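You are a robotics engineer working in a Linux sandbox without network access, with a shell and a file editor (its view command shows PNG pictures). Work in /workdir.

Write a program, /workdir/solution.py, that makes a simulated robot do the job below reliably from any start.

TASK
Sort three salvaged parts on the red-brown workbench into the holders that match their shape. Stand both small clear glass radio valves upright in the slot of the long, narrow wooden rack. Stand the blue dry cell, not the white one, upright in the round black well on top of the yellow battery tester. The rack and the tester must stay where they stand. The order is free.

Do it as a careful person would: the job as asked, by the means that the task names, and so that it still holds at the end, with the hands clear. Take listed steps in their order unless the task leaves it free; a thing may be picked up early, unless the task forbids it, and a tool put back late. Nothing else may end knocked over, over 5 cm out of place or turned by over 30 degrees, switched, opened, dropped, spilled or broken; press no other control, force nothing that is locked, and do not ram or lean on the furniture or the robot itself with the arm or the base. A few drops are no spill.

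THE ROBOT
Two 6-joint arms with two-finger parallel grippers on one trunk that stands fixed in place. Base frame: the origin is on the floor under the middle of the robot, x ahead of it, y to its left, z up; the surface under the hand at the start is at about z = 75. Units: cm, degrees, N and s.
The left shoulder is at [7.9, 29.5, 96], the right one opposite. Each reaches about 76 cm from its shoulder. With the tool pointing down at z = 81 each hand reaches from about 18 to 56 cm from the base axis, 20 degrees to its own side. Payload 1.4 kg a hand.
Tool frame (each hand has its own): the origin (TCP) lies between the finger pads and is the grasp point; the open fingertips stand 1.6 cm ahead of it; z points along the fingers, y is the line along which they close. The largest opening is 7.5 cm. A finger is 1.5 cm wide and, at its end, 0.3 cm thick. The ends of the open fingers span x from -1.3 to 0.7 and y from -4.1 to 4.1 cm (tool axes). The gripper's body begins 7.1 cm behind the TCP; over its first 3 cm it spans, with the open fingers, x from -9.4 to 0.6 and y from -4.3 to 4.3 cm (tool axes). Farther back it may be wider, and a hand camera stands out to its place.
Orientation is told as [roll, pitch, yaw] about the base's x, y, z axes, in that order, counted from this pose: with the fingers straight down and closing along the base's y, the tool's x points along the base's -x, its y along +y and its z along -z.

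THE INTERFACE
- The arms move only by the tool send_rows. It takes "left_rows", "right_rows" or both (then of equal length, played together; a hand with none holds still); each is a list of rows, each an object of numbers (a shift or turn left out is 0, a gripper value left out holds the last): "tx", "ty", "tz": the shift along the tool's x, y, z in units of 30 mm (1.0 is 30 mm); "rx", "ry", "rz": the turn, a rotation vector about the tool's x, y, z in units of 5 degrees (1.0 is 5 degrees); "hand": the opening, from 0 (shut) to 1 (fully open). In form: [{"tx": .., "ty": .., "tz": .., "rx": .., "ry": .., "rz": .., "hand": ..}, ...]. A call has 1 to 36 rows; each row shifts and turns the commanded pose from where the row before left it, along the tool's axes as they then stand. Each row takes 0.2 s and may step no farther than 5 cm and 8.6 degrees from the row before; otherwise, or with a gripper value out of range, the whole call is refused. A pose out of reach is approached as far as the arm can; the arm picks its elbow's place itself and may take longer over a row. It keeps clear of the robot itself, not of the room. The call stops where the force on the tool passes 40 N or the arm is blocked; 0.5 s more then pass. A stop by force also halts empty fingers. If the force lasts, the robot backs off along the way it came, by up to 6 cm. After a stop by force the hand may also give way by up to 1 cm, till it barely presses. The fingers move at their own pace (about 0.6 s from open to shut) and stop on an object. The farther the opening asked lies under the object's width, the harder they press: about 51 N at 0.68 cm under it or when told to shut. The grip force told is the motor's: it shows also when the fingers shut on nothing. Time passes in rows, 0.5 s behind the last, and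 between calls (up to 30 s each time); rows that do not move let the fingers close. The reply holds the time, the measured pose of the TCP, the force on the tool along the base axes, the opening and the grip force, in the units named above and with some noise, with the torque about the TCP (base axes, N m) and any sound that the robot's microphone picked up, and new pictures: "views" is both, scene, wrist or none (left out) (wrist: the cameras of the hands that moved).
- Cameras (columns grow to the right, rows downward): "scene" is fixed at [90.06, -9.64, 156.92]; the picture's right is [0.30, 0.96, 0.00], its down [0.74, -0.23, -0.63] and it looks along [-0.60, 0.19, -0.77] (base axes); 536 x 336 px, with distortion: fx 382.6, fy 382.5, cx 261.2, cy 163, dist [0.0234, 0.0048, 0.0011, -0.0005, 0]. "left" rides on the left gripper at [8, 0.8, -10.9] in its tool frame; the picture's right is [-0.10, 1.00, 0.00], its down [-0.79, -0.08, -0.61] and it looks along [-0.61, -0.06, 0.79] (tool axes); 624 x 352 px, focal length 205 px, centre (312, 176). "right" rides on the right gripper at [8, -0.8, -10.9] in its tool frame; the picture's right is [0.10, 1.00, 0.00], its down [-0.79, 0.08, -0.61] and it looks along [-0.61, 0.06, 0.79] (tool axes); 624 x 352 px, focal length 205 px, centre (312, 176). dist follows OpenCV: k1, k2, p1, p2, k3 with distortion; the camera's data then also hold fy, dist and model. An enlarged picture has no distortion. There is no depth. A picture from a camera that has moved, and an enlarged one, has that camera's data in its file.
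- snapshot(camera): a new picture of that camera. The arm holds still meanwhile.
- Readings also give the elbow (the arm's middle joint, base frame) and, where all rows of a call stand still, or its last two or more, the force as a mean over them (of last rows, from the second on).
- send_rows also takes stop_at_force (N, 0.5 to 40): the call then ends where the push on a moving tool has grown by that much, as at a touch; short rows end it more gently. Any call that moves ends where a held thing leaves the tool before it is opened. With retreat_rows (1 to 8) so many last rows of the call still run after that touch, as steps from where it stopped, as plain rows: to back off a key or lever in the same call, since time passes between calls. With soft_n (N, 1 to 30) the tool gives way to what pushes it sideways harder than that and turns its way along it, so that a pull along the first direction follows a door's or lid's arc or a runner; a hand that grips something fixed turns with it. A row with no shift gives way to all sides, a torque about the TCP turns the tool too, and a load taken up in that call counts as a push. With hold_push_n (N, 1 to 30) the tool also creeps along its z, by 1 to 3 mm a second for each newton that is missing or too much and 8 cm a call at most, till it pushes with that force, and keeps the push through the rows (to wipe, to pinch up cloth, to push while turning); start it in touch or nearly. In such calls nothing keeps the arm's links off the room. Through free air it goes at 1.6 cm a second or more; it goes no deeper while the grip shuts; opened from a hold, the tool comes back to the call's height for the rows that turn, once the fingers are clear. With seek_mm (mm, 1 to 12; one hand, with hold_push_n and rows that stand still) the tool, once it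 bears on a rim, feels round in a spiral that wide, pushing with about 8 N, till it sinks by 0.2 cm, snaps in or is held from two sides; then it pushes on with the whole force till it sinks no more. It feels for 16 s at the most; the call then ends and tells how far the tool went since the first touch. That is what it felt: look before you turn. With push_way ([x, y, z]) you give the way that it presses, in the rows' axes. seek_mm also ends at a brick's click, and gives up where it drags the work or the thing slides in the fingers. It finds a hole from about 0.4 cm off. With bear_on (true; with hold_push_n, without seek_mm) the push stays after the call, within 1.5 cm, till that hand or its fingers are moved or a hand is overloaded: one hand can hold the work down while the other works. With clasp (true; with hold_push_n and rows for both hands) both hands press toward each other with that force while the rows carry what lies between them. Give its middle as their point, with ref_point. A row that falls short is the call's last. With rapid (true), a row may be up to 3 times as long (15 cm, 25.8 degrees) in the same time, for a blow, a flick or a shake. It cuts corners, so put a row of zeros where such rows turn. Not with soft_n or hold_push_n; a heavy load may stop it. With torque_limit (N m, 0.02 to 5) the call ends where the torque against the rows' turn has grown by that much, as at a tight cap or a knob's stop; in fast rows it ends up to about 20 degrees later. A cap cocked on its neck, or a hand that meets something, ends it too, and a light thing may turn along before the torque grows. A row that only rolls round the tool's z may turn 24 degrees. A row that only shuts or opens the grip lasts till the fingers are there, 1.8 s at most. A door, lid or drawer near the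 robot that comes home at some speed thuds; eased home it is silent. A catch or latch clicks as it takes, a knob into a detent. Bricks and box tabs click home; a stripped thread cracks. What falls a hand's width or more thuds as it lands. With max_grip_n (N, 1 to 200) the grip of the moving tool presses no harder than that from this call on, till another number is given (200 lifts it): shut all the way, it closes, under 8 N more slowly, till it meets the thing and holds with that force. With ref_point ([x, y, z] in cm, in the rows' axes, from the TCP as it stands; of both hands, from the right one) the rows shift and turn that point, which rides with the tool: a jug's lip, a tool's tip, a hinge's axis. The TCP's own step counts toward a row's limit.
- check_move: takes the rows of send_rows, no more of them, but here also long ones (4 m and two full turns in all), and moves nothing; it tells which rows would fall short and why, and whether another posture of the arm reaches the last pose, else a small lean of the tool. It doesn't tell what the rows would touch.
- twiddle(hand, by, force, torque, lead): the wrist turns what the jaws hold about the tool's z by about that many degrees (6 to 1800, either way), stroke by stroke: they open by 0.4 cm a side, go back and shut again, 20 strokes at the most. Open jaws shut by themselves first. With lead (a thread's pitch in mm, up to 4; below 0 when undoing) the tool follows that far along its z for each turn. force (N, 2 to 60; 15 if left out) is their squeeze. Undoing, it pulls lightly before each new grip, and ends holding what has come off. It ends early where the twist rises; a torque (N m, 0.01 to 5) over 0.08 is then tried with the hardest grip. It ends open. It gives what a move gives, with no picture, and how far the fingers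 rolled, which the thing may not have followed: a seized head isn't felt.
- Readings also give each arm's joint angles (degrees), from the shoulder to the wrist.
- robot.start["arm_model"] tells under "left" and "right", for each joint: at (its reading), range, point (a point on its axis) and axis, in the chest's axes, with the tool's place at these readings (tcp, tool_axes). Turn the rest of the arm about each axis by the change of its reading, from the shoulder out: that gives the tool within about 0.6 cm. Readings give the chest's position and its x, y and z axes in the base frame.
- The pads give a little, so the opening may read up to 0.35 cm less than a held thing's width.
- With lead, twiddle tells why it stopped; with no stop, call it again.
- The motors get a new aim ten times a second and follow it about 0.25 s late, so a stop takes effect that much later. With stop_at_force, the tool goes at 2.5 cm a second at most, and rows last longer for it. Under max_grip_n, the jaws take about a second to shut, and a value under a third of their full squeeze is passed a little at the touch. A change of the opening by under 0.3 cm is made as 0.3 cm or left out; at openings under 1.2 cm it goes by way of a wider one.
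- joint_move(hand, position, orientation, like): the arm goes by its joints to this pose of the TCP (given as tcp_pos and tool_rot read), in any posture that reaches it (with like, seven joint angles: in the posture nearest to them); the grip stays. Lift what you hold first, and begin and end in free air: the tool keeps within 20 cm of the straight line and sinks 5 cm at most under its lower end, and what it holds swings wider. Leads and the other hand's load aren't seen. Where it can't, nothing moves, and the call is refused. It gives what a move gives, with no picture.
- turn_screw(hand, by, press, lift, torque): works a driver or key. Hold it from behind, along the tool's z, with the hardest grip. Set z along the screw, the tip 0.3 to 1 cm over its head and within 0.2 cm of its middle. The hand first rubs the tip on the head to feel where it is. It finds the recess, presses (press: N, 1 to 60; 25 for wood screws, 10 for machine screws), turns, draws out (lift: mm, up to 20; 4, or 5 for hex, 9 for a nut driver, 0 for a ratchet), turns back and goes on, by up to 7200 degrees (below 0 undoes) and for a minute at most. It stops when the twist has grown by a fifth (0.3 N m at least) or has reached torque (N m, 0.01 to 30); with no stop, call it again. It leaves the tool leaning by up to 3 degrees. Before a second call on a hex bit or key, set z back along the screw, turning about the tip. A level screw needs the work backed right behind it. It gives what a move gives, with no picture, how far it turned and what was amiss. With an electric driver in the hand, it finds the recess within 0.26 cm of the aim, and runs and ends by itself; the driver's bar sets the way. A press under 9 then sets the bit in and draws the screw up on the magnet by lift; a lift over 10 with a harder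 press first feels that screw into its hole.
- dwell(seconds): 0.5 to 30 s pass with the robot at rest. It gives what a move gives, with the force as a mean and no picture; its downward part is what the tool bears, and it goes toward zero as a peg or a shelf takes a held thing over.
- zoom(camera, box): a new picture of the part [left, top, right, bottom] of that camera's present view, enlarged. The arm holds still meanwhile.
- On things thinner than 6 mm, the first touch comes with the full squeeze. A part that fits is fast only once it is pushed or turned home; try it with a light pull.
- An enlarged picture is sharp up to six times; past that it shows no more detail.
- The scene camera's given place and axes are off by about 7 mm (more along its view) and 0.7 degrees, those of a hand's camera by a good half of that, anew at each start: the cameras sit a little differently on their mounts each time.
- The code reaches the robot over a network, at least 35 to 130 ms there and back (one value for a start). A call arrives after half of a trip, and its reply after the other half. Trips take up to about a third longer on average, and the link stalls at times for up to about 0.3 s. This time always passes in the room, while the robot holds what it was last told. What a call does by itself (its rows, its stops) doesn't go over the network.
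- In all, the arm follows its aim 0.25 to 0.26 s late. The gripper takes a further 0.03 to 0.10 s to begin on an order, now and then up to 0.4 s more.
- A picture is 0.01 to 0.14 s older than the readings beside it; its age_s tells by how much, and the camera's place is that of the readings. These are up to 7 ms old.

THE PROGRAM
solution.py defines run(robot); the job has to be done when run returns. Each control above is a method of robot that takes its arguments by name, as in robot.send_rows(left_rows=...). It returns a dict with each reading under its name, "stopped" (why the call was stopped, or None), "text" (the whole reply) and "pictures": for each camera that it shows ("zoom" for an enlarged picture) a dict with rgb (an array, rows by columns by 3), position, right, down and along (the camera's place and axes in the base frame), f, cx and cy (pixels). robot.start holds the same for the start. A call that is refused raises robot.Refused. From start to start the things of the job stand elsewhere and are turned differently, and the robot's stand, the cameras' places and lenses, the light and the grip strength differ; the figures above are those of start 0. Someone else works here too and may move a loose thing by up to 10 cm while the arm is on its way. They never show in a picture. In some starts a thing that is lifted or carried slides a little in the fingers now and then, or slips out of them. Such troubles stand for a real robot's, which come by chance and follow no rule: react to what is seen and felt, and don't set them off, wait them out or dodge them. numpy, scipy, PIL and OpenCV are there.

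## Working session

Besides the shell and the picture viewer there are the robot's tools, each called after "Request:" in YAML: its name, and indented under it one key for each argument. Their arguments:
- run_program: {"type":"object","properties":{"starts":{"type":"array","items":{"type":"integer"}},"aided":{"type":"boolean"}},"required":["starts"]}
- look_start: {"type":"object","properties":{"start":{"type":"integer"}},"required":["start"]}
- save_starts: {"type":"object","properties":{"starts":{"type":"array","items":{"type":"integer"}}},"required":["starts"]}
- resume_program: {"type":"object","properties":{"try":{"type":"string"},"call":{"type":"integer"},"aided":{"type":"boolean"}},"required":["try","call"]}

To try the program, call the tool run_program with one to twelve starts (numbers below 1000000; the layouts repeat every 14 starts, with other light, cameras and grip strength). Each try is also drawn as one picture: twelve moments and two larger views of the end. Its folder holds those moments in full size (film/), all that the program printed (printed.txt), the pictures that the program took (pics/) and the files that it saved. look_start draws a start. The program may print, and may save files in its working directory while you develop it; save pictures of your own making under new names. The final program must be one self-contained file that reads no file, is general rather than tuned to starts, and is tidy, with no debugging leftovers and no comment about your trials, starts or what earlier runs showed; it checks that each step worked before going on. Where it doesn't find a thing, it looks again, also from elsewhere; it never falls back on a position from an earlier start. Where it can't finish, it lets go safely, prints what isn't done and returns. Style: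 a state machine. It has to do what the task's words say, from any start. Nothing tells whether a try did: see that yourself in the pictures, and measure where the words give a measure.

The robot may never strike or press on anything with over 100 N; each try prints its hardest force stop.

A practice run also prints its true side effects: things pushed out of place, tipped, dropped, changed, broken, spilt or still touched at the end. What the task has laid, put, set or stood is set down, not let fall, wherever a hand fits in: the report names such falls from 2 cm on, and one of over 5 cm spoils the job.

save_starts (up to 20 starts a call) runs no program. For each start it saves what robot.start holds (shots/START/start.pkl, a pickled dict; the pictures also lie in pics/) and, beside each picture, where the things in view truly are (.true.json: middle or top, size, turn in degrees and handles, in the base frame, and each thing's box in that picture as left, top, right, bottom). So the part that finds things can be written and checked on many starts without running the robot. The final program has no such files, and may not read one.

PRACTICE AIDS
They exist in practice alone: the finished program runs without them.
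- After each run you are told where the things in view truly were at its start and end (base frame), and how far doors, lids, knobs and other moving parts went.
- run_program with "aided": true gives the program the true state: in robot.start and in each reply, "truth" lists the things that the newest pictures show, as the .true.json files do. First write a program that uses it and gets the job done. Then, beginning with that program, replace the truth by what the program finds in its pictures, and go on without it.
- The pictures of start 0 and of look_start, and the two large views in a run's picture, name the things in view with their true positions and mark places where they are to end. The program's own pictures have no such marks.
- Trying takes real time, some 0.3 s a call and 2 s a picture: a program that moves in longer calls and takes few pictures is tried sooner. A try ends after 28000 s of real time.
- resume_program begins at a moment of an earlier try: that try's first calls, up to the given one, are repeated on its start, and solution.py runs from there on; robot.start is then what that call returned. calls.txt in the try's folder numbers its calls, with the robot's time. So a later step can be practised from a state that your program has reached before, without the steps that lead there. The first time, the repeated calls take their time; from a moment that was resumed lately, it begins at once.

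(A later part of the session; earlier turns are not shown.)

```bash
cd /workdir; ls -la . src dev runs; wc -l src/*.py
```

```text
.:
total 64
drwxr-xr-x  9 agent agent  4096 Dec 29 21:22 .
drwxr-xr-x 22 root  root   4096 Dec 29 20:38 ..
drwxr-xr-x  2 agent agent  4096 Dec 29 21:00 __pycache__
drwxr-xr-x  2 agent agent  4096 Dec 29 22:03 dev
drwxr-xr-x  2 agent agent  4096 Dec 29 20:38 pics
drwxr-xr-x 23 agent agent  4096 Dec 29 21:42 runs
drwxr-xr-x 22 agent agent  4096 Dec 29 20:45 shots
-rw-r--r--  1 agent agent 24978 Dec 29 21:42 solution.py
drwxr-xr-x  2 agent agent  4096 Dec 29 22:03 src
drwxr-xr-x  3 agent agent  4096 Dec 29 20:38 start0

dev:
total 11568
drwxr-xr-x 2 agent agent    4096 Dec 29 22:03 .
drwxr-xr-x 9 agent agent    4096 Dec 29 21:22 ..
-rw-r--r-- 1 agent agent    2082 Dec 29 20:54 base.py
-rw-r--r-- 1 agent agent     754 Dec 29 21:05 ch.py
-rw-r--r-- 1 agent agent    1210 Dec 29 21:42 e1.py
-rw-r--r-- 1 agent agent    7217 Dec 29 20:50 exp2.py
-rw-r--r-- 1 agent agent    7559 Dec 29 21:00 exp3.py
-rw-r--r-- 1 agent agent    5371 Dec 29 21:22 fit_cell.pkl
-rw-r--r-- 1 agent agent   15227 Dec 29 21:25 fit_rack.pkl
-rw-r--r-- 1 agent agent   10309 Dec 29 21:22 fit_valve.pkl
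-rw-r--r-- 1 agent agent    5722 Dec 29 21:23 fit_well.pkl
-rw-r--r-- 1 agent agent    2082 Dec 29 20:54 jk.py
-rw-r--r-- 1 agent agent    1092 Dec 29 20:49 kin.py
-rw-r--r-- 1 agent agent    1608 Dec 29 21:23 lib.py
-rw-r--r-- 1 agent agent 1185151 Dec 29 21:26 m0.png
-rw-r--r-- 1 agent agent 1541135 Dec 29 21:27 m1.png
-rw-r--r-- 1 agent agent 3617675 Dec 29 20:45 m2.png
-rw-r--r-- 1 agent agent 3412707 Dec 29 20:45 m3.png
-rw-r--r-- 1 agent agent    1214 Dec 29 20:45 mont.py
-rw-r--r-- 1 agent agent     834 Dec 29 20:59 plot.py
-rw-r--r-- 1 agent agent     480 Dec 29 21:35 rec.py
-rw-r--r-- 1 agent agent     819 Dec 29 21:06 rel.py
-rw-r--r-- 1 agent agent   15471 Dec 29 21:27 rel_cell.pkl
-rw-r--r-- 1 agent agent   29456 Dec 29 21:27 rel_valve.pkl
-rw-r--r-- 1 agent agent     626 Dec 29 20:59 show.py
-rw-r--r-- 1 agent agent     823 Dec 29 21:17 t.py
-rw-r--r-- 1 agent agent    1250 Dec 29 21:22 t1.py
-rw-r--r-- 1 agent agent    2025 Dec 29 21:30 t10.py
-rw-r--r-- 1 agent agent    1227 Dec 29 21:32 t11.py
-rw-r--r-- 1 agent agent     654 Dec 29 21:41 t12.py
-rw-r--r-- 1 agent agent    1530 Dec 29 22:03 t13.py
-rw-r--r-- 1 agent agent    1628 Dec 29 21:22 t2.py
-rw-r--r-- 1 agent agent     744 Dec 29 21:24 t3.py
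-rw-r--r-- 1 agent agent     795 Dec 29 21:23 t4.py
-rw-r--r-- 1 agent agent     568 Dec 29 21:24 t5.py
-rw-r--r-- 1 agent agent    1646 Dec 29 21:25 t6.py
-rw-r--r-- 1 agent agent    2847 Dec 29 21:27 t7.py
-rw-r--r-- 1 agent agent     915 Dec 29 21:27 t8.py
-rw-r--r-- 1 agent agent     553 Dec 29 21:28 t9.py
-rw-r--r-- 1 agent agent     698 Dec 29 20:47 tile.py
-rw-r--r-- 1 agent agent     766 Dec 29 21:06 tr.py
-rw-r--r-- 1 agent agent    1681 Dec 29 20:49 truecam.py
-rw-r--r-- 1 agent agent 1842982 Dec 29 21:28 v.png

runs:
total 92
drwxr-xr-x 23 agent agent 4096 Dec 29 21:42 .
drwxr-xr-x  9 agent agent 4096 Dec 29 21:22 ..
drwxr-xr-x  4 agent agent 4096 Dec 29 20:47 002_start0
drwxr-xr-x  4 agent agent 4096 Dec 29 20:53 003_start0
drwxr-xr-x  4 agent agent 4096 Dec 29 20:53 003_start4
drwxr-xr-x  4 agent agent 4096 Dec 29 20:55 004_start4
drwxr-xr-x  4 agent agent 4096 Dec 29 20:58 005_start4
drwxr-xr-x  4 agent agent 4096 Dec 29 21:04 006_start15
drwxr-xr-x  4 agent agent 4096 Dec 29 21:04 006_start16
drwxr-xr-x  4 agent agent 4096 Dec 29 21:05 006_start17
drwxr-xr-x  4 agent agent 4096 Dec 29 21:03 006_start19
drwxr-xr-x  4 agent agent 4096 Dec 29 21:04 006_start20
drwxr-xr-x  4 agent agent 4096 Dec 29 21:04 006_start21
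drwxr-xr-x  4 agent agent 4096 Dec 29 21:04 006_start22
drwxr-xr-x  4 agent agent 4096 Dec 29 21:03 006_start23
drwxr-xr-x  4 agent agent 4096 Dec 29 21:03 006_start24
drwxr-xr-x  4 agent agent 4096 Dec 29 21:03 006_start25
drwxr-xr-x  4 agent agent 4096 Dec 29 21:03 006_start26
drwxr-xr-x  4 agent agent 4096 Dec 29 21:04 006_start27
drwxr-xr-x  4 agent agent 4096 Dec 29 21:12 007_start15
drwxr-xr-x  4 agent agent 4096 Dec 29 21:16 008_start15
drwxr-xr-x  4 agent agent 4096 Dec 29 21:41 009_start0
drwxr-xr-x  4 agent agent 4096 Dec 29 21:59 010_start0

src:
total 76
drwxr-xr-x 2 agent agent  4096 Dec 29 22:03 .
drwxr-xr-x 9 agent agent  4096 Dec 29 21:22 ..
-rw-r--r-- 1 agent agent  1706 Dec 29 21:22 a_head.py
-rw-r--r-- 1 agent agent  4517 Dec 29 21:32 b_shapes.py
-rw-r--r-- 1 agent agent 11380 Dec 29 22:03 c_view.py
-rw-r--r-- 1 agent agent  8700 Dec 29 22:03 d_arm.py
-rw-r--r-- 1 agent agent  4845 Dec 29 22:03 e_things.py
-rw-r--r-- 1 agent agent  6065 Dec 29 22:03 f_plan.py
-rw-r--r-- 1 agent agent 13879 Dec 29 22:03 g_job.py
   65 src/a_head.py
  106 src/b_shapes.py
  220 src/c_view.py
  172 src/d_arm.py
  117 src/e_things.py
  130 src/f_plan.py
  301 src/g_job.py
 1111 total
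```

```bash
cd /workdir; cat src/a_head.py src/b_shapes.py
```

```text
"""Stand two radio valves in their rack and the blue dry cell in the tester's well.

Lengths are in cm and angles in degrees. Things are found by matching the outlines of
simple solid models to enlarged pictures. The arms are too soft to be placed by their
readings alone, so each grasp and each insertion is steered by what the hand camera sees.
"""
from dataclasses import dataclass, field
from enum import Enum, auto
from functools import cached_property
from itertools import product

import cv2
import numpy as np
from scipy.spatial.transform import Rotation

UP = np.array([0.0, 0.0, 1.0])
BENCH_Z = 75.0


def norm(v, **kwargs):
    return np.linalg.norm(v, axis=-1, **kwargs)


def unit(v):
    return v / np.maximum(norm(v, keepdims=True), 1e-9)


def turn(vector):
    """The rotation matrix of a rotation vector."""
    return cv2.Rodrigues(np.radians(np.asarray(vector, float)))[0]


def turn_vector(matrix):
    return Rotation.from_matrix(matrix).as_rotvec(degrees=True)


def grid(*axes):
    return np.stack(np.meshgrid(*axes, indexing="ij"), -1).reshape(-1, len(axes)).astype(float)


def span(reach, step):
    count = int(round(reach / step))
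    return np.arange(-count, count + 1) * step


@dataclass
class Pose:
    p: np.ndarray
    R: np.ndarray = field(default_factory=lambda: np.eye(3))

    def __call__(self, points):
        return np.asarray(points, float) @ self.R.T + self.p

    def __matmul__(self, other):
        return Pose(self(other.p), self.R @ other.R)

    def inverse(self):
        return Pose(-self.R.T @ self.p, self.R.T)

    def shifted(self, shift):
        return Pose(self.p + shift, self.R)

    @property
    def axis(self):
        return self.R[:, 2]


# ---------------------------------------------------------------- models of the things

class Shape:
    """A model whose outline, seen from `eye`, is rows of point, tangent and weight.
    It is matched to the picture's `tone`; if `signed`, that is higher inside the outline."""

    signed = False
    grain = 0.1

    def tone(self, rgb):
        return rgb

    def outline(self, eye, spacing):
        return np.vstack(list(self.strokes(eye, spacing)))

    @staticmethod
    def line(a, b, weight, spacing):
        a, b = np.array(a, float), np.array(b, float)
        count = max(1, round(norm(b - a) / spacing))
        t = (np.arange(count)[:, None] + 0.5) / count
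        return np.c_[a + t * (b - a), np.tile(unit(b - a), (count, 1)), np.full(count, weight)]

    @staticmethod
    def arc(r, z, middle, half, weight, spacing):
        count = max(1, round(2 * half * r / spacing))
        a = middle + half * ((2 * np.arange(count) + 1) / count - 1)
        c, s, one = np.cos(a), np.sin(a), np.ones(count)
        return np.c_[r * c, r * s, z * one, -s, c, 0 * one, weight * one]


class Lathe(Shape):
    """Solids of revolution. A profile runs from foot to top; each of its rows holds a
    radius, a height, the weight of the rim there and that of the wall above the rim."""

    def __init__(self, *profiles):
        self.profiles = profiles

    def strokes(self, eye, spacing):
        distance, bearing = np.hypot(eye[0], eye[1]), np.arctan2(eye[1], eye[0])
        for profile in self.profiles:
            below = 0.0
            for (r, z, rim, wall), (r1, z1, *_) in zip(profile, profile[1:]):
                cosine = (r + (r1 - r) * (eye[2] - z) / max(z1 - z, 1e-6)) / max(distance, 1e-6)
                half = np.arccos(np.clip(cosine, -1, 1))
                if rim and max(half, below) > 0:
                    yield self.arc(r, z, bearing, max(half, below), rim, spacing)
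                if wall and 0 < half < np.pi:
                    for a in (bearing - half, bearing + half):
                        c, s = np.cos(a), np.sin(a)
                        yield self.line((r * c, r * s, z), (r1 * c, r1 * s, z1), wall, spacing)
                below = half


class Block(Shape):
    """A wooden box with rounded edges, of which only the silhouette is used."""

    signed = True
    grain = 0.25

    def __init__(self, size, rounding):
        self.half, self.rounding = np.array(size) / 2, rounding

    def tone(self, rgb):
        """Higher on tan wood than on the red-brown top, in shade as in glare."""
        r, g, b = np.moveaxis(rgb, -1, 0)
        return (150 * np.minimum((g - b - 0.37 * (r - b)) / (r + 25), 0.12))[..., None]

    def strokes(self, eye, spacing):
        centre, core, axes = self.half[2] * UP, self.half - self.rounding, np.eye(3)
        for i, first, second in product(range(3), (-1, 1), (-1, 1)):
            j, k = (i + 1) % 3, (i + 2) % 3
            middle = centre + first * core[j] * axes[j] + second * core[k] * axes[k]
            if ((eye - middle)[j] * first > 0) != ((eye - middle)[k] * second > 0):
                out = unit(np.cross(axes[i], eye - middle))
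                sense = np.sign(out @ (middle - centre))
                middle, arm = middle + sense * self.rounding * out, sense * core[i] * axes[i]
                yield self.line(middle - arm, middle + arm, 1.0 if i == 0 else 2.5, spacing)


class Fingers(Shape):
    """The silhouettes of both fingers' ends in the tool frame, at a given opening."""

    RIDGE = np.array([(0.7, 0.93, -2.0), (0.7, 0.55, -0.17), (0.7, 0.24, 1.55),
                      (0.62, 0, 1.57), (-0.55, 0, 1.57), (-3.26, 0, -2.0)])
    WEIGHTS = (1, 1, 4, 1, 1)

    def __init__(self, opening):
        self.opening = opening

    def strokes(self, eye, spacing):
        for side in (-1, 1):
            points = (self.RIDGE + [0, self.opening / 2, 0]) * [1, side, 1]
            for a, b, weight in zip(points, points[1:], self.WEIGHTS):
                yield self.line(a, b, weight, spacing)


VALVE_SHAPE = Lathe(
    [(0.985, 0.0, 1.5, 1.5), (0.985, 0.76, 1.0, 0), (0, 0.76)],
    [(1.05, 0.9, 0, 0.8), (1.05, 4.45)],
    [(0.636, 1.6, 0, 0.6), (0.636, 3.6)],
    [(0.874, 4.31, 1.0, 0.5), (0.596, 4.95, 0.7, 0), (0, 4.95)])
CELL_SHAPE = Lathe([(0.7, 0.0, 1.5, 1.0), (0.7, 4.71, 1.0, 0), (0.655, 4.76)], [(0.655, 4.76, 1.0, 0), (0, 4.76)])
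WELL_SHAPE = Lathe([(1.382, 0.0, 1.0, 1.0), (1.382, 1.614, 1.0, 0), (0.878, 1.614, 1.0, 0), (0, 1.614)])
RACK_SHAPE = Block((19.0, 4.05, 1.89), 0.25)
```

```bash
cd /workdir; cat src/c_view.py
```

```text
# ---------------------------------------------------------------- matching models to pictures

BLOCK = 4.0


def sample(image, uv):
    uv = uv.astype(np.float32)
    return cv2.remap(image, uv[..., 0], uv[..., 1], cv2.INTER_LINEAR, borderMode=cv2.BORDER_REPLICATE)


def cache_per_view(method):
    def cached(view, *key):
        if (method, key) not in view.cache:
            view.cache[method, key] = method(view, *key)
        return view.cache[method, key]
    return cached


@dataclass
class Match:
    pose: Pose
    score: float


class View:
    """One undistorted picture with the pose of its camera."""

    def __init__(self, picture):
        axes = np.array([picture[key] for key in ("right", "down", "along")], float).T
        self.camera = Pose(np.array(picture["position"], float), Rotation.from_matrix(axes).as_matrix())
        self.f, self.centre = picture["f"], np.array([picture["cx"], picture["cy"]]) - 0.5
        self.rgb = picture["rgb"].astype(np.float32)
        self.size = np.array(self.rgb.shape[1::-1])
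        self.hidden = np.zeros(self.rgb.shape[:2], np.uint8)
        self.cache = {}

    def project(self, points):
        local = (points - self.camera.p) @ self.camera.R
        return self.centre + self.f * local[..., :2] / np.maximum(local[..., 2:], 1.0)

    def ray(self, uv):
        uv = (np.asarray(uv, float) - self.centre) / self.f
        return unit(np.concatenate([uv, np.ones_like(uv[..., :1])], -1) @ self.camera.R.T)

    def inside(self, uv, margin=2):
        return np.all((uv > margin) & (uv < self.size - 1 - margin), -1)

    def scale(self, point):
        """Pixels per cm at a point."""
        return self.f / max((point - self.camera.p) @ self.camera.axis, 1.0)

    def colours(self, points):
        """The red, green and blue values seen at points in space."""
        return sample(self.rgb, self.project(points)[None])[0].T

    def hide(self, points):
        """Leave what these points enclose out of later fits."""
        cv2.fillConvexPoly(self.hidden, cv2.convexHull(self.project(points).round().astype(np.int32)), 1)

    def trace(self, shape, pose, spacing):
        """A model's outline as points in space, pixels, normals in the picture and weights."""
        rows = shape.outline(pose.inverse()(self.camera.p), spacing)
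        points = pose(rows[:, :3])
        uv = self.project(points)
        along = self.project(points + 0.01 * rows[:, 3:6] @ pose.R.T) - uv
        weight = rows[:, 6] * np.minimum(norm(along) / (0.01 * self.scale(pose.p)), 1.0)
        return points, uv, unit(along)[:, ::-1] * [1, -1], weight

    @cache_per_view
    def toned(self, shape, blur):
        return shape.tone(cv2.GaussianBlur(self.rgb, (0, 0), blur))

    def edge_peaks(self, shape, uv, normal, reach):
        """Along each normal: where the colour steps lie, and how clear they are (0 to 1)."""
        t = np.arange(-reach - 2, reach + 3)
        across = uv[:, None] + t[:, None] * normal[:, None]
        along = (normal[:, ::-1] * [1, -1])[:, None]
        left, middle, right = (np.atleast_3d(sample(self.toned(shape, 0.8), across + k * along)) for k in (-1.5, 0, 1.5))
        profile = (left + middle + right) / 3
        step = profile[:, 2:] - profile[:, :-2]
        step = np.maximum(step[..., 0], 0) if shape.signed else norm(step)
        before, here, after = step[:, :-2], step[:, 1:-1], step[:, 2:]
        offset = t[2:-2] + 0.5 * (before - after) / np.minimum(before - 2 * here + after, -1e-3)
        floor = 4 + 0.06 * profile[:, 2:-2].max(-1)
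        sideways = norm(right - left)[:, 2:-2]
        clarity = here ** 2 / (here ** 2 + floor ** 2 + sideways ** 2)
        return offset, clarity * ((here > before) & (here >= after))

    def fit(self, shape, pose, shift_sd, tilt_sd, capture=0.15):
        """Refine a pose till the model's outline lies on the picture's edges. The standard
        deviations (base axes) say how far the pose may stray from the given one."""
        stiffness = np.diag(np.r_[np.broadcast_to(shift_sd, 3), np.broadcast_to(tilt_sd, 3)] ** -2.0)
        scale, start, score = self.scale(pose.p), pose, 0.0
        noise = 0.5 + 0.012 * scale
        for width in np.geomspace(max(capture * scale, 1.3 * noise), 1.3 * noise, 5):
            points, uv, normal, weight = self.trace(shape, pose, 1.3 * shape.grain)
            total = weight.sum()
            weight = weight * self.inside(uv) * (sample(self.hidden, uv[None])[0] == 0)
            if weight.sum() < 0.25 * total:
                return Match(start, 0.0)
            offset, clarity = self.edge_peaks(shape, uv, normal, int(3 * width) + 1)
            arms = points - pose.p
            moves = [np.broadcast_to(e, arms.shape) for e in np.eye(3)]
            moves += [np.cross(np.radians(e), arms) for e in np.eye(3)]
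            slope = np.stack([np.sum((self.project(points + 0.01 * m) - uv) * normal, -1) for m in moves], -1) / 0.01
            strayed, change = np.r_[pose.p - start.p, turn_vector(pose.R @ start.R.T)], np.zeros(6)
            for _ in range(4):
                pull = clarity * np.exp(-0.5 * ((offset - (slope @ change)[:, None]) / width) ** 2)
                best = np.arange(len(uv)), pull.argmax(1)
                w = weight * pull[best] * 25 / (total * noise ** 2)
                change = np.linalg.solve((slope.T * w) @ slope + stiffness,
                                         (slope.T * w) @ offset[best] - stiffness @ strayed)
            pose = Pose(pose.p + change[:3], turn(change[3:]) @ pose.R)
            score = weight @ pull[best] / max(weight.sum(), 0.6 * total)
        return Match(pose, float(score))

    @cache_per_view
    def edge_field(self, shape, blur):
        """Edge normals that fade where edges are faint; of doubled angle unless signed."""
        image = self.toned(shape, blur)
        image = image / 80 if shape.signed else np.log(image + 30)
        gx, gy = (np.atleast_3d(cv2.Sobel(image, cv2.CV_32F, *d)) * (blur / 8) for d in ((1, 0), (0, 1)))
        xx, yy, xy = (gx * gx).sum(2), (gy * gy).sum(2), (gx * gy).sum(2)
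        power = (xx + yy + 0.07 ** 2)[..., None]
        return np.dstack([gx, gy]) / np.sqrt(power) if shape.signed else np.dstack([xx - yy, 2 * xy]) / power

    def sweep(self, shape, pose, shifts, step):
        """How well the outline lies on edges for each shift of the pose, shifts `step` apart."""
        edges = self.edge_field(shape, max(0.8, round(step * self.scale(pose.p)) / 2))
        points, _, normal, weight = self.trace(shape, pose, 3 * step)
        if not shape.signed:
            normal = np.c_[normal[:, 0] ** 2 - normal[:, 1] ** 2, 2 * normal[:, 0] * normal[:, 1]]
        wanted = (normal * weight[:, None] / weight.sum()).astype(np.float32).ravel()
        local = ((points - self.camera.p) @ self.camera.R).astype(np.float32)
        scores = []
        for chunk in np.array_split((shifts @ self.camera.R).astype(np.float32), len(shifts) // 8000 + 1):
            x, y, z = (chunk[:, k, None] + local[:, k] for k in range(3))
            z = np.float32(self.f) / np.maximum(z, 1)
            u, v = x * z + float(self.centre[0]), y * z + float(self.centre[1])
            scores.append(cv2.remap(edges, u, v, cv2.INTER_LINEAR).reshape(len(chunk), -1) @ wanted)
        return np.concatenate(scores)

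    def seek(self, shape, pose, reach, turns=((0, 0, 0),), shift_sd=3.0, tilt_sd=3.0):
        """Find a model within `reach` of a pose in all directions, trying each of the turns."""
        step, (points, uv, *_) = shape.grain, self.trace(shape, pose, 0.5)
        sight = unit(points.mean(0) - self.camera.p)
        across = unit(np.cross(sight, self.camera.R[:, 1]))
        depth_step = step * self.f / norm(uv.std(0)) / 1.7
        depths = span(reach, depth_step / 1.5)
        shifts = grid(depths, span(reach, step), span(reach, step))
        shifts = shifts @ np.array([sight, across, np.cross(across, sight)])
        starts = []
        for vector in turns:
            turned = Pose(pose.p, turn(vector) @ pose.R)
            scores = self.sweep(shape, turned, shifts, step).reshape(len(depths), -1)
            best = shifts.reshape(len(depths), -1, 3)[np.arange(len(depths)), scores.argmax(1)]
            starts += [Match(turned.shifted(shift), score) for shift, score in zip(best, scores.max(1))]
        starts = sorted(starts, key=lambda m: -m.score)[:7]
        fits = [self.fit(shape, start.pose, shift_sd, tilt_sd, 1.5 * step) for start in starts]
        return max(fits, key=lambda m: m.score)

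    def scan(self, shape, places, turns, count):
        """The best matches of a model among places on one level, given as blocks' centres."""
        step = 1.5 * shape.grain
        shifts = np.pad(grid(span(BLOCK / 2, step), span(BLOCK / 2, step)), ((0, 0), (0, 1)))
        starts = []
        for place, R in product(places[self.inside(self.project(places), -10)], turns):
            scores = self.sweep(shape, Pose(place, R), shifts, step)
            starts.append(Match(Pose(place + shifts[scores.argmax()], R), scores.max()))
        return apart(sorted(starts, key=lambda m: -m.score)[:4 * count], 1.0)[:count]


def apart(matches, distance):
    """The matches, best first, without those that lie near a better one."""
    kept = []
    for match in sorted(matches, key=lambda m: -m.score):
        if all(norm(match.pose.p - other.pose.p) > distance for other in kept):
            kept.append(match)
    return kept


def stitch(pictures):
    """Join enlarged pictures of one camera into one."""
    f = min(p["f"] for p in pictures)
    corners = [(np.array([(0, 0), p["rgb"].shape[1::-1]]) - (p["cx"], p["cy"])) * f / p["f"] for p in pictures]
    low, high = np.min(corners, (0, 1)), np.max(corners, (0, 1))
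    canvas = np.zeros((*np.ceil(high - low).astype(int)[::-1], 3), np.uint8)
    for picture, corner in zip(pictures, corners):
        k = f / picture["f"]
        warp = np.c_[k * np.eye(2), corner[0] - low + (k - 1) / 2]
        cv2.warpAffine(picture["rgb"], warp, canvas.shape[1::-1], canvas, borderMode=cv2.BORDER_TRANSPARENT)
    return dict(pictures[0], rgb=canvas, f=f, cx=-low[0], cy=-low[1])


class Camera:
    """Takes enlarged pictures; `wide` stands for the camera's whole present view."""

    def __init__(self, robot, name):
        self.robot, self.name = robot, name
        self.wide = View(robot.start["pictures"][name])

    def enlarge(self, middle, power):
        size = self.wide.size / power
        low = np.clip(middle - size / 2, 0, self.wide.size - size)
        box = [int(v) for v in (*low, *(low + size))]
        return self.robot.zoom(camera=self.name, box=box)["pictures"]["zoom"]

    def look(self, points, limit):
        """A view that just holds the points, enlarged `limit` times at the most."""
        uv = np.clip(self.wide.project(points), 0, self.wide.size)
        power = np.clip(min(self.wide.size / (np.ptp(uv, axis=0) + 6)), 1.05, limit)
        return View(self.enlarge((uv.min(0) + uv.max(0)) / 2, power))

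    def overview(self, places):
        """An enlarged view of all those parts of the picture in which places lie."""
        uv = self.wide.project(places)
        tiles = np.unique((3 * uv[self.wide.inside(uv)] / self.wide.size).astype(int), axis=0)
        return View(stitch([self.enlarge((tile + 0.5) / 3 * self.wide.size, 2.8) for tile in tiles]))
```

```bash
cd /workdir; cat src/d_arm.py
```

```text
# ---------------------------------------------------------------- arms

FULL_OPENING = 7.5
CRUISE_Z = BENCH_Z + 13
FINGERS_DOWN = np.diag([-1.0, 1.0, -1.0])


def tool_rotation(yaw, lean):
    """Fingers that lean by `lean` from straight down toward the bearing `yaw`."""
    return turn(yaw * UP) @ turn([0, -lean, 0]) @ FINGERS_DOWN


def between(a, b, t):
    return Pose(a.p + t * (b.p - a.p), turn(t * turn_vector(b.R @ a.R.T)) @ a.R)


def difference(a, b):
    """The shift and the turn that lead from pose b to pose a."""
    return np.r_[a.p - b.p, turn_vector(a.R @ b.R.T)]


class Linkage:
    """An arm's geometry. Its joints: bearing, shoulder, elbow, wrist pitch, swing and roll."""

    LOW = np.array([-140, -25, -155, -98, -80, -110])
    HIGH = np.array([140, 170, 0, 68, 80, 110])

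    def __init__(self, model, chest):
        points, axes = np.array(model["point"]) + chest, np.array(model["axis"])
        wrist = points[5] + axes[5] * ((points[6] - points[5]) @ axes[5])
        self.base = np.r_[points[0, :2], points[1, 2]]
        self.offset = norm(points[1] - self.base)
        self.links = norm(np.diff([points[1], points[3], points[4], wrist], axis=0))
        self.wrist = np.array(model["tool_axes"]) @ (wrist - model["tcp"] - chest)

    def pose(self, joints):
        bearing, pitches = turn(joints[0] * UP), np.cumsum(joints[1:4])
        angles = np.radians(pitches)
        wrist = self.base + bearing @ [self.offset + self.links @ np.cos(angles), 0, self.links @ np.sin(angles)]
        R = tool_rotation(joints[0], pitches[2] + 90) @ turn([-joints[4], 0, 0]) @ turn(joints[5] * UP)
        return Pose(wrist - R @ self.wrist, R)

    def solve(self, pose):
        """The joint angles for a tool pose, and how much farther the arm could stretch."""
        x, y, z = pose(self.wrist) - self.base
        bearing = np.arctan2(y, x)
        R = turn(-np.degrees(bearing) * UP) @ pose.R
        pitch = np.arctan2(R[2, 2], R[0, 2])
        upper, fore, last = self.links
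        x, z = np.hypot(x, y) - self.offset - last * np.cos(pitch), z - last * np.sin(pitch)
        elbow = -np.arccos(np.clip((x * x + z * z - upper ** 2 - fore ** 2) / (2 * upper * fore), -1, 1))
        shoulder = np.arctan2(z, x) - np.arctan2(fore * np.sin(elbow), upper + fore * np.cos(elbow))
        pitch = (pitch - shoulder - elbow + np.pi) % (2 * np.pi) - np.pi
        joints = [bearing, shoulder, elbow, pitch, np.arcsin(np.clip(R[1, 2], -1, 1)), np.arctan2(R[1, 0], R[1, 1])]
        return np.degrees(joints), upper + fore - np.hypot(x, z)

    def slack(self, pose):
        """The reach to spare at a pose; below zero where the arm cannot take it."""
        joints, slack = self.solve(pose)
        return slack if np.all((joints > self.LOW) & (joints < self.HIGH)) else -1.0

    def bearing(self, point):
        return np.degrees(np.arctan2(*(point - self.base)[1::-1]))


class Arm:
    """One arm with its gripper and camera. Every move starts from the last reading."""

    PLAY = np.array([0.13, 0.7, 0.38, 0.27, 0.15, 0.12])  # how far friction keeps each joint off its aim

    def __init__(self, robot, side):
        self.robot, self.side = robot, side
        self.linkage = Linkage(robot.start["arm_model"][side], np.array(robot.start["chest position"]))
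        self.read(robot.start)
        self.strain = np.zeros(6)  # where each joint's aim lies within its play, -1 to 1
        self.camera = Camera(robot, side)
        self.mount = self.true_mount = self.pose.inverse() @ self.camera.wide.camera
        self.calibrated = False
        self.sign = np.sign(self.linkage.base[1])
        self.home = Pose(self.linkage.base + [22, 8 * self.sign, 4], tool_rotation(20 * self.sign, 5))

    def read(self, reply):
        rotation = Rotation.from_euler("xyz", reply[f"{self.side}_tool_rot"], degrees=True)
        self.pose = Pose(np.array(reply[f"{self.side}_tcp_pos"], float), rotation.as_matrix() @ FINGERS_DOWN)
        self.opening = reply[f"{self.side}_grip_width"]

    def send(self, aims, opening=None, **options):
        """Command a run of poses; False if the robot stopped it."""
        rows = []
        for before, aim in zip([self.pose, *aims], aims):
            step = before.inverse() @ aim
            row = dict(zip(("tx", "ty", "tz", "rx", "ry", "rz"), [*step.p / 3, *turn_vector(step.R) / 5]))
            if opening is not None:
                row["hand"] = min(opening / FULL_OPENING, 1.0)
            rows.append({key: float(value) for key, value in row.items()})
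            moved = self.linkage.solve(aim)[0] - self.linkage.solve(before)[0]
            self.strain = np.clip(self.strain + moved / self.PLAY, -1, 1)
        for first in range(0, len(rows), 36):
            reply = self.robot.send_rows(**{f"{self.side}_rows": rows[first:first + 36]}, **options)
            self.read(reply)
            if reply["stopped"]:
                return False
        return True

    def grip(self, opening, **options):
        return self.send([self.pose] * 3, opening, **options)

    def travel(self, *goals, opening=None, step=1.4, rest=5):
        """Go along straight lines, no joint hurried; False if the arm does not arrive."""
        aims, t = [], np.linspace(0, 1, 25)
        for start, goal in zip((self.pose, *goals), goals):
            joints = np.array([self.linkage.solve(between(start, goal, s))[0] for s in t])
            swings = (abs(np.diff(joints, axis=0)) / [1.3, 1.3, 1.3, 1.8, 1.8, 2.5]).max(1)
            effort = np.r_[0, np.cumsum(np.maximum(swings, max(norm(goal.p - start.p), 0.1) * t[1]) / step)]
            marks = np.linspace(0, effort[-1], int(effort[-1]) + 2)[1:]
            aims += [between(start, goal, s) for s in np.interp(marks, effort, t)]
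        return self.send(aims + aims[-1:] * rest, opening) and norm(self.pose.p - goals[-1].p) < 3

    def nudge(self, point, shift, rotation):
        """Shift a point of the tool by a little, roughly keeping `rotation`.

        A joint that reverses must first be taken through its play, which is inexact. So the
        joints that need not reverse are preferred, at the price of a slight tilt."""
        joints, held = self.linkage.solve(self.pose)[0], Pose(self.pose.inverse()(point))
        here = self.linkage.pose(joints) @ held
        slope = np.array([difference(self.linkage.pose(joints + 0.1 * e) @ held, here) for e in np.eye(6)]).T / 0.1
        weights = 1 / np.array([0.03, 0.03, 0.06, 1.0, 1.0, 1.0])
        A = np.vstack([slope * weights[:, None], np.eye(6) / 2.5])
        b = np.r_[np.r_[shift, np.clip(turn_vector(rotation @ here.R.T), -1.5, 1.5)] * weights, np.zeros(6)]
        options = []
        for used in grid(*[(0, 1)] * 6):
            move = np.linalg.lstsq(A * used, b, rcond=None)[0] * used
            take_up = (np.sign(move) - self.strain) * self.PLAY * used
            options.append((np.sum((A @ move - b) ** 2) + np.sum((0.2 * A * take_up) ** 2), move + 0.9 * take_up))
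        move = min(options, key=lambda option: option[0])[1]
        goal = self.pose @ self.linkage.pose(joints).inverse() @ self.linkage.pose(joints + move)
        count = 1 + int(abs(move).max() / 1.2)
        return self.send([between(self.pose, goal, (k + 1) / count) for k in range(count)] + [goal] * 2)

    def rise(self, height):
        """Lift the tool straight up to a height, if it is lower."""
        return self.pose.p[2] > height - 0.5 or self.travel(self.pose.shifted((height - self.pose.p[2]) * UP), rest=0)

    def park(self):
        if norm(self.pose.p - self.home.p) > 3:
            self.rise(CRUISE_Z + 2)
            self.travel(self.home, step=2.2, rest=0)

    def placed(self, view):
        """Put a view of the hand camera where that camera truly sits on the gripper."""
        self.pose = view.camera @ self.mount.inverse()
        view.camera = self.pose @ self.true_mount
        return view

    def look(self, points, limit=4.0):
        self.camera.wide.camera = self.pose @ self.true_mount
        return self.placed(self.camera.look(points, limit))

    def overview(self, places):
        self.camera.wide.camera = self.pose @ self.true_mount
        return self.placed(self.camera.overview(places))

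    def calibrate(self):
        """Find from the open fingertips how the camera sits on the gripper."""
        if not self.calibrated:
            half = self.opening / 2 + 1.5
            view = self.look(self.pose(grid([0.7], [-half, half], [-2.5, 3.5])))
            match = view.seek(Fingers(self.opening), self.pose, 1.4, shift_sd=1.0, tilt_sd=0.3)
            if match.score > 0.55:
                self.true_mount, self.calibrated = match.pose.inverse() @ view.camera, True
```

```bash
cd /workdir; cat src/e_things.py src/f_plan.py
```

```text
# ---------------------------------------------------------------- the things of the job

def drum(radius, foot, top, count=12):
    """Points round the two ends of an upright cylinder."""
    angles, heights = grid(np.arange(count) * 2 * np.pi / count, [foot, top]).T
    return np.c_[radius * np.cos(angles), radius * np.sin(angles), heights]


def is_bench(r, g, b):
    return (r - g > 0.12 * r) & (g - b < 0.55 * (r - b))


def is_yellow(r, g, b):
    return (g > 0.72 * r) & (b < 0.75 * g) & (r > 0.85 * g) & (g > 70)


def flank(view, pose, radius, foot, top):
    """The colours on the side of a cylinder that faces the camera."""
    eye = pose.inverse()(view.camera.p)
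    angles, heights = grid(np.arctan2(eye[1], eye[0]) + span(0.8, 0.2), np.linspace(foot, top, 8)).T
    return view.colours(pose(np.c_[radius * np.cos(angles), radius * np.sin(angles), heights]))


def blueness(view, pose):
    r, _, b = flank(view, pose, 0.7, 0.6, 4.3)
    return np.percentile((b - r) / (b + r + 30), 70)


def looks_like_valve(view, pose):
    ground = view.colours(pose(drum(2.0, 0, 0)))
    return np.median(flank(view, pose, 1.0, 0.2, 0.6)[0]) < 0.75 * np.percentile(ground[0], 70)


def looks_like_blue_cell(view, pose):
    return blueness(view, pose) > 0.04


def looks_like_white_cell(view, pose):
    return blueness(view, pose) <= 0.04


def looks_like_well(view, pose):
    return is_yellow(*view.colours(pose(drum(2.0, 0, 0)))).mean() > 0.3


def looks_like_rack(view, pose):
    r, g, b = view.colours(pose(grid(span(8, 1), span(1, 1), [1.0])))
    return np.mean((r > g) & (g > b) & (g - b < 0.75 * (r - b))) > 0.6


@dataclass(frozen=True, eq=False)
class Kind:
    """What is known beforehand of a thing. Heights count from its origin."""

    name: str
    shape: Shape
    looks_right: object
    least_score: float
    radius: float
    height: float
    level: float = BENCH_Z  # the height of its origin
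    length: float = 0.0  # of its middle line along x
    grip_height: float = 0.0  # parts only
    floor: float = 0.0  # holders only
    tolerance: float = 0.0  # holders only: how well a part must be centred before it is lowered

    def hull(self, margin=0.0):
        points = drum(self.radius + margin, -margin, self.height + margin)
        return points + np.sign(points[:, :1].round(6)) * [self.length / 2, 0, 0]


VALVE = Kind("valve", VALVE_SHAPE, looks_like_valve, 0.45, 1.05, 5.5, grip_height=3.8)
CELL = Kind("blue cell", CELL_SHAPE, looks_like_blue_cell, 0.5, 0.7, 4.9, grip_height=3.95)
WHITE_CELL = Kind("white cell", CELL_SHAPE, looks_like_white_cell, 0.55, 0.7, 4.9)
WELL = Kind("tester's well", WELL_SHAPE, looks_like_well, 0.55, 1.4, 1.6, level=BENCH_Z + 3, tolerance=0.09)
RACK = Kind("rack", RACK_SHAPE, looks_like_rack, 0.5, 2.2, 1.8, length=15.5, floor=0.5, tolerance=0.14)
SPOT = Kind("bench", None, None, 0, 0, 0, tolerance=0.5)
HOLDER_OF = {VALVE: RACK, CELL: WELL}
WANTED = {RACK: 1, WELL: 1, VALVE: 2, CELL: 1}


@dataclass(eq=False)
class Thing:
    kind: Kind
    pose: Pose

    def posts(self):
        """Upright cylinders that cover the thing: rows of x, y, radius and top."""
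        middles = self.pose(grid(span(self.kind.length / 2, 1.5), [0], [self.kind.height]))
        return np.c_[middles[:, :2], np.full(len(middles), self.kind.radius), middles[:, 2]]


def recognise(kind, camera, view, places, count, known=(), loose=False):
    """Up to `count` things of a kind: scan an overview, then confirm each in a close view.
    `loose` allows for a hand camera, whose height and tilt are less well known."""
    turns = [turn(yaw * UP) for yaw in (range(0, 180, 6) if kind.length else [0])]
    leeway = ([1, 1, 2.0], 3.0) if loose else ([1, 1, 0.4], [0.7, 0.7, 4])
    starts = [match for lift in ((-2.5, 0, 2.5) if loose else (0,))
              for match in view.scan(kind.shape, places + (kind.level - BENCH_Z + lift) * UP, turns, 12)]
    fits = [view.fit(kind.shape, start.pose, *leeway, 1.5 * kind.shape.grain) for start in starts]
    fits = [m for m in fits if m.score > 0.75 * kind.least_score and kind.looks_right(view, m.pose)
            and all(norm((m.pose.p - thing.pose.p)[:2]) > 2.0 for thing in known)]
    found = []
    for match in apart(fits, 1.8 + kind.length / 2)[:count + 3]:
        close = camera.look(match.pose(kind.hull(1.5)), 6.0)
        match = close.fit(kind.shape, match.pose, *leeway, 1.5 * kind.shape.grain)
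        if match.score > kind.least_score and kind.looks_right(close, match.pose):
            found.append(match)
        if sum(m.score > kind.least_score + 0.1 for m in found) >= count:
            break
    return [Thing(kind, levelled(match.pose, kind.level)) for match in apart(found, 1.8)[:count]]


def levelled(pose, z):
    return Pose(np.r_[pose.p[:2], z], turn(np.degrees(np.arctan2(pose.R[1, 0], pose.R[0, 0])) * UP))


# ---------------------------------------------------------------- choosing arm, lean and seat

LEANS = (20, 25, 30, 35, 40, 44, 48, 52, 56)
SPARE_OPENING = 2.6
CAMERA_BALL = (8.0, 0.0, -10.9, 2.4)


def gripper_balls(opening):
    """Balls that cover the fingers, the palm and the camera: rows of tool x, y, z and radius."""
    finger = np.array([(0.5, 0.15, 1.4, 0.2), (-0.5, 0.15, 1.4, 0.2), (0.3, 0.3, 0, 0.35), (-1.3, 0.3, 0, 0.35),
                       (0.2, 0.5, -2, 0.5), (0, 0.8, -4, 0.8), (-0.4, 1.0, -6.5, 1.1)]) + [0, opening / 2, 0, 0]
    body = [(-1, y, -8.5, 1.7) for y in (-3, 0, 3)] + [(4, 0, -12, 1.2), CAMERA_BALL]
    return np.vstack([finger, finger * [1, -1, 1, 1], body])


def gaps(points, posts):
    """The distance of each point from each post."""
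    aside = norm(points[:, None, :2] - posts[:, :2]) - posts[:, 2]
    return np.hypot(np.maximum(aside, 0), np.maximum(points[:, None, 2] - posts[:, 3], 0))


@dataclass
class Stance:
    """A tool pose for taking or setting a part, and how awkward it is."""

    cost: float
    pose: Pose = None


@dataclass
class Plan:
    cost: float
    arm: Arm = None
    part: Thing = None
    pick: Pose = None
    holder: Thing = None
    seat: np.ndarray = None  # where the part's foot is to stand, in the holder's axes
    place: Pose = None


def cheapest(options):
    return min(options, key=lambda option: option.cost, default=Plan(np.inf))


class Planner:
    def __init__(self, arms, things, failed):
        self.arms, self.things, self.failed = arms, things, failed

    def obstacles(self, part):
        bench = np.array([[0, 0, 1e3, BENCH_Z]])
        return [bench] + [thing.posts() for thing in self.things if thing is not part]

    def stance(self, arm, kind, foot, lean, opening, obstacles):
        """The least awkward way to hold an upright part at `foot` with this lean."""
        balls, posts = gripper_balls(opening), np.vstack(obstacles)
        groups = np.cumsum([0] + [len(o) for o in obstacles[:-1]])
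        options = [Stance(np.inf)]
        for swing in span(60, 12):
            pose = Pose(foot + kind.grip_height * UP, tool_rotation(arm.linkage.bearing(foot) + swing, lean))
            slack = min(arm.linkage.slack(pose.shifted(rise * UP)) for rise in (0, 8))
            if slack < 0.5:
                continue
            room = np.minimum.reduceat((gaps(pose(balls[:, :3]), posts) - balls[:, 3:]).min(0), groups)
            if room.min() < 0.3:
                continue
            sight = np.linspace(pose(CAMERA_BALL[:3]), foot + 2 * UP, 10)
            cost = (np.sum(3 * np.maximum(2.2 - room, 0) ** 2) + (max(6.5 - slack, 0) / 2) ** 2
                    + 3 * max(1.5 - gaps(sight, posts[posts[:, 3] > foot[2] + 3]).min(initial=9), 0)
                    + (swing / 40) ** 2 + ((lean - 24) / 25) ** 2
                    + sum(4 for side, old in self.failed
                          if side == arm.side and np.all(abs(difference(old, pose)) < [3, 3, 3, 8, 8, 8])))
            options.append(Stance(cost, pose))
        return cheapest(options)

    def move(self, part, targets, others):
        """The best way to carry a part to one of the targets: holder, seat and added cost."""
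        kind, obstacles, plans = part.kind, self.obstacles(others), []
        for arm, lean in product(self.arms, LEANS):
            pick = self.stance(arm, kind, part.pose.p, lean, 2 * kind.radius + SPARE_OPENING, obstacles)
            for holder, seat, extra in targets if pick.pose else ():
                place = self.stance(arm, kind, holder.pose(seat), lean, 2 * kind.radius + 1, obstacles)
                plans.append(Plan(pick.cost + place.cost + extra, arm, part, pick.pose, holder, seat, place.pose))
        return cheapest(plans)

    def seats(self, kind):
        """The free seats of the holder for this kind of part."""
        seats = []
        for holder in (thing for thing in self.things if thing.kind is HOLDER_OF[kind]):
            taken = [thing.pose.p for thing in self.things if thing.kind is kind and within(holder, thing.pose.p)]
            for along in span(6, 1.5) if holder.kind.length else [0.0]:
                seat = np.array([along, 0, holder.kind.floor])
                room = min((norm(holder.pose(seat) - p) for p in taken), default=99)
                if room > 4.2:
                    seats.append((holder, seat, 0.1 * abs(abs(along) - 3) + 0.3 * max(7 - room, 0)))
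        return seats

    def direct(self, part):
        return self.move(part, self.seats(part.kind), part)

    def relay(self, part, spots):
        """A first leg to a bare spot, from which the part is easier to bring to its holder."""
        seats = self.seats(part.kind)
        if not seats:
            return Plan(np.inf)
        goal, posts = seats[0][0].pose.p, np.vstack(self.obstacles(part)[1:])
        spots = spots[gaps(spots, posts).min(1) > 5]
        far = [max(min(norm(spot - arm.linkage.base) for arm in self.arms if
                       norm(p - arm.linkage.base) <= min(norm(p - a.linkage.base) for a in self.arms))
                   for p in (part.pose.p, goal)) for spot in spots]
        plans = []
        for spot in spots[np.argsort(far)[:6]]:
            onward = self.move(Thing(part.kind, Pose(spot)), seats[::2], part).cost
            plans.append(self.move(part, [(Thing(SPOT, Pose(spot)), np.zeros(3), onward + 5)], part))
        return cheapest(plans)


def within(holder, point):
    """Whether a point lies over a holder's opening."""
    x, y, _ = holder.pose.inverse()(point)
    return np.hypot(max(abs(x) - holder.kind.length / 2, 0), y) < holder.kind.radius - 0.6


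def lookout(pose, target, height):
    """A pose over `pose`, drawn back till the hand camera has the target well in view."""
    raised = Pose(np.r_[pose.p[:2], height], pose.R)
    eye, ahead = raised(CAMERA_BALL[:3]), unit(pose.axis * [1, 1, 0])
    steepest = np.arccos(-pose.axis[2]) + np.radians(10)
    return raised.shifted(-ahead * np.clip((eye - target)[2] * np.tan(steepest) - (target - eye) @ ahead, 0, 14))
```

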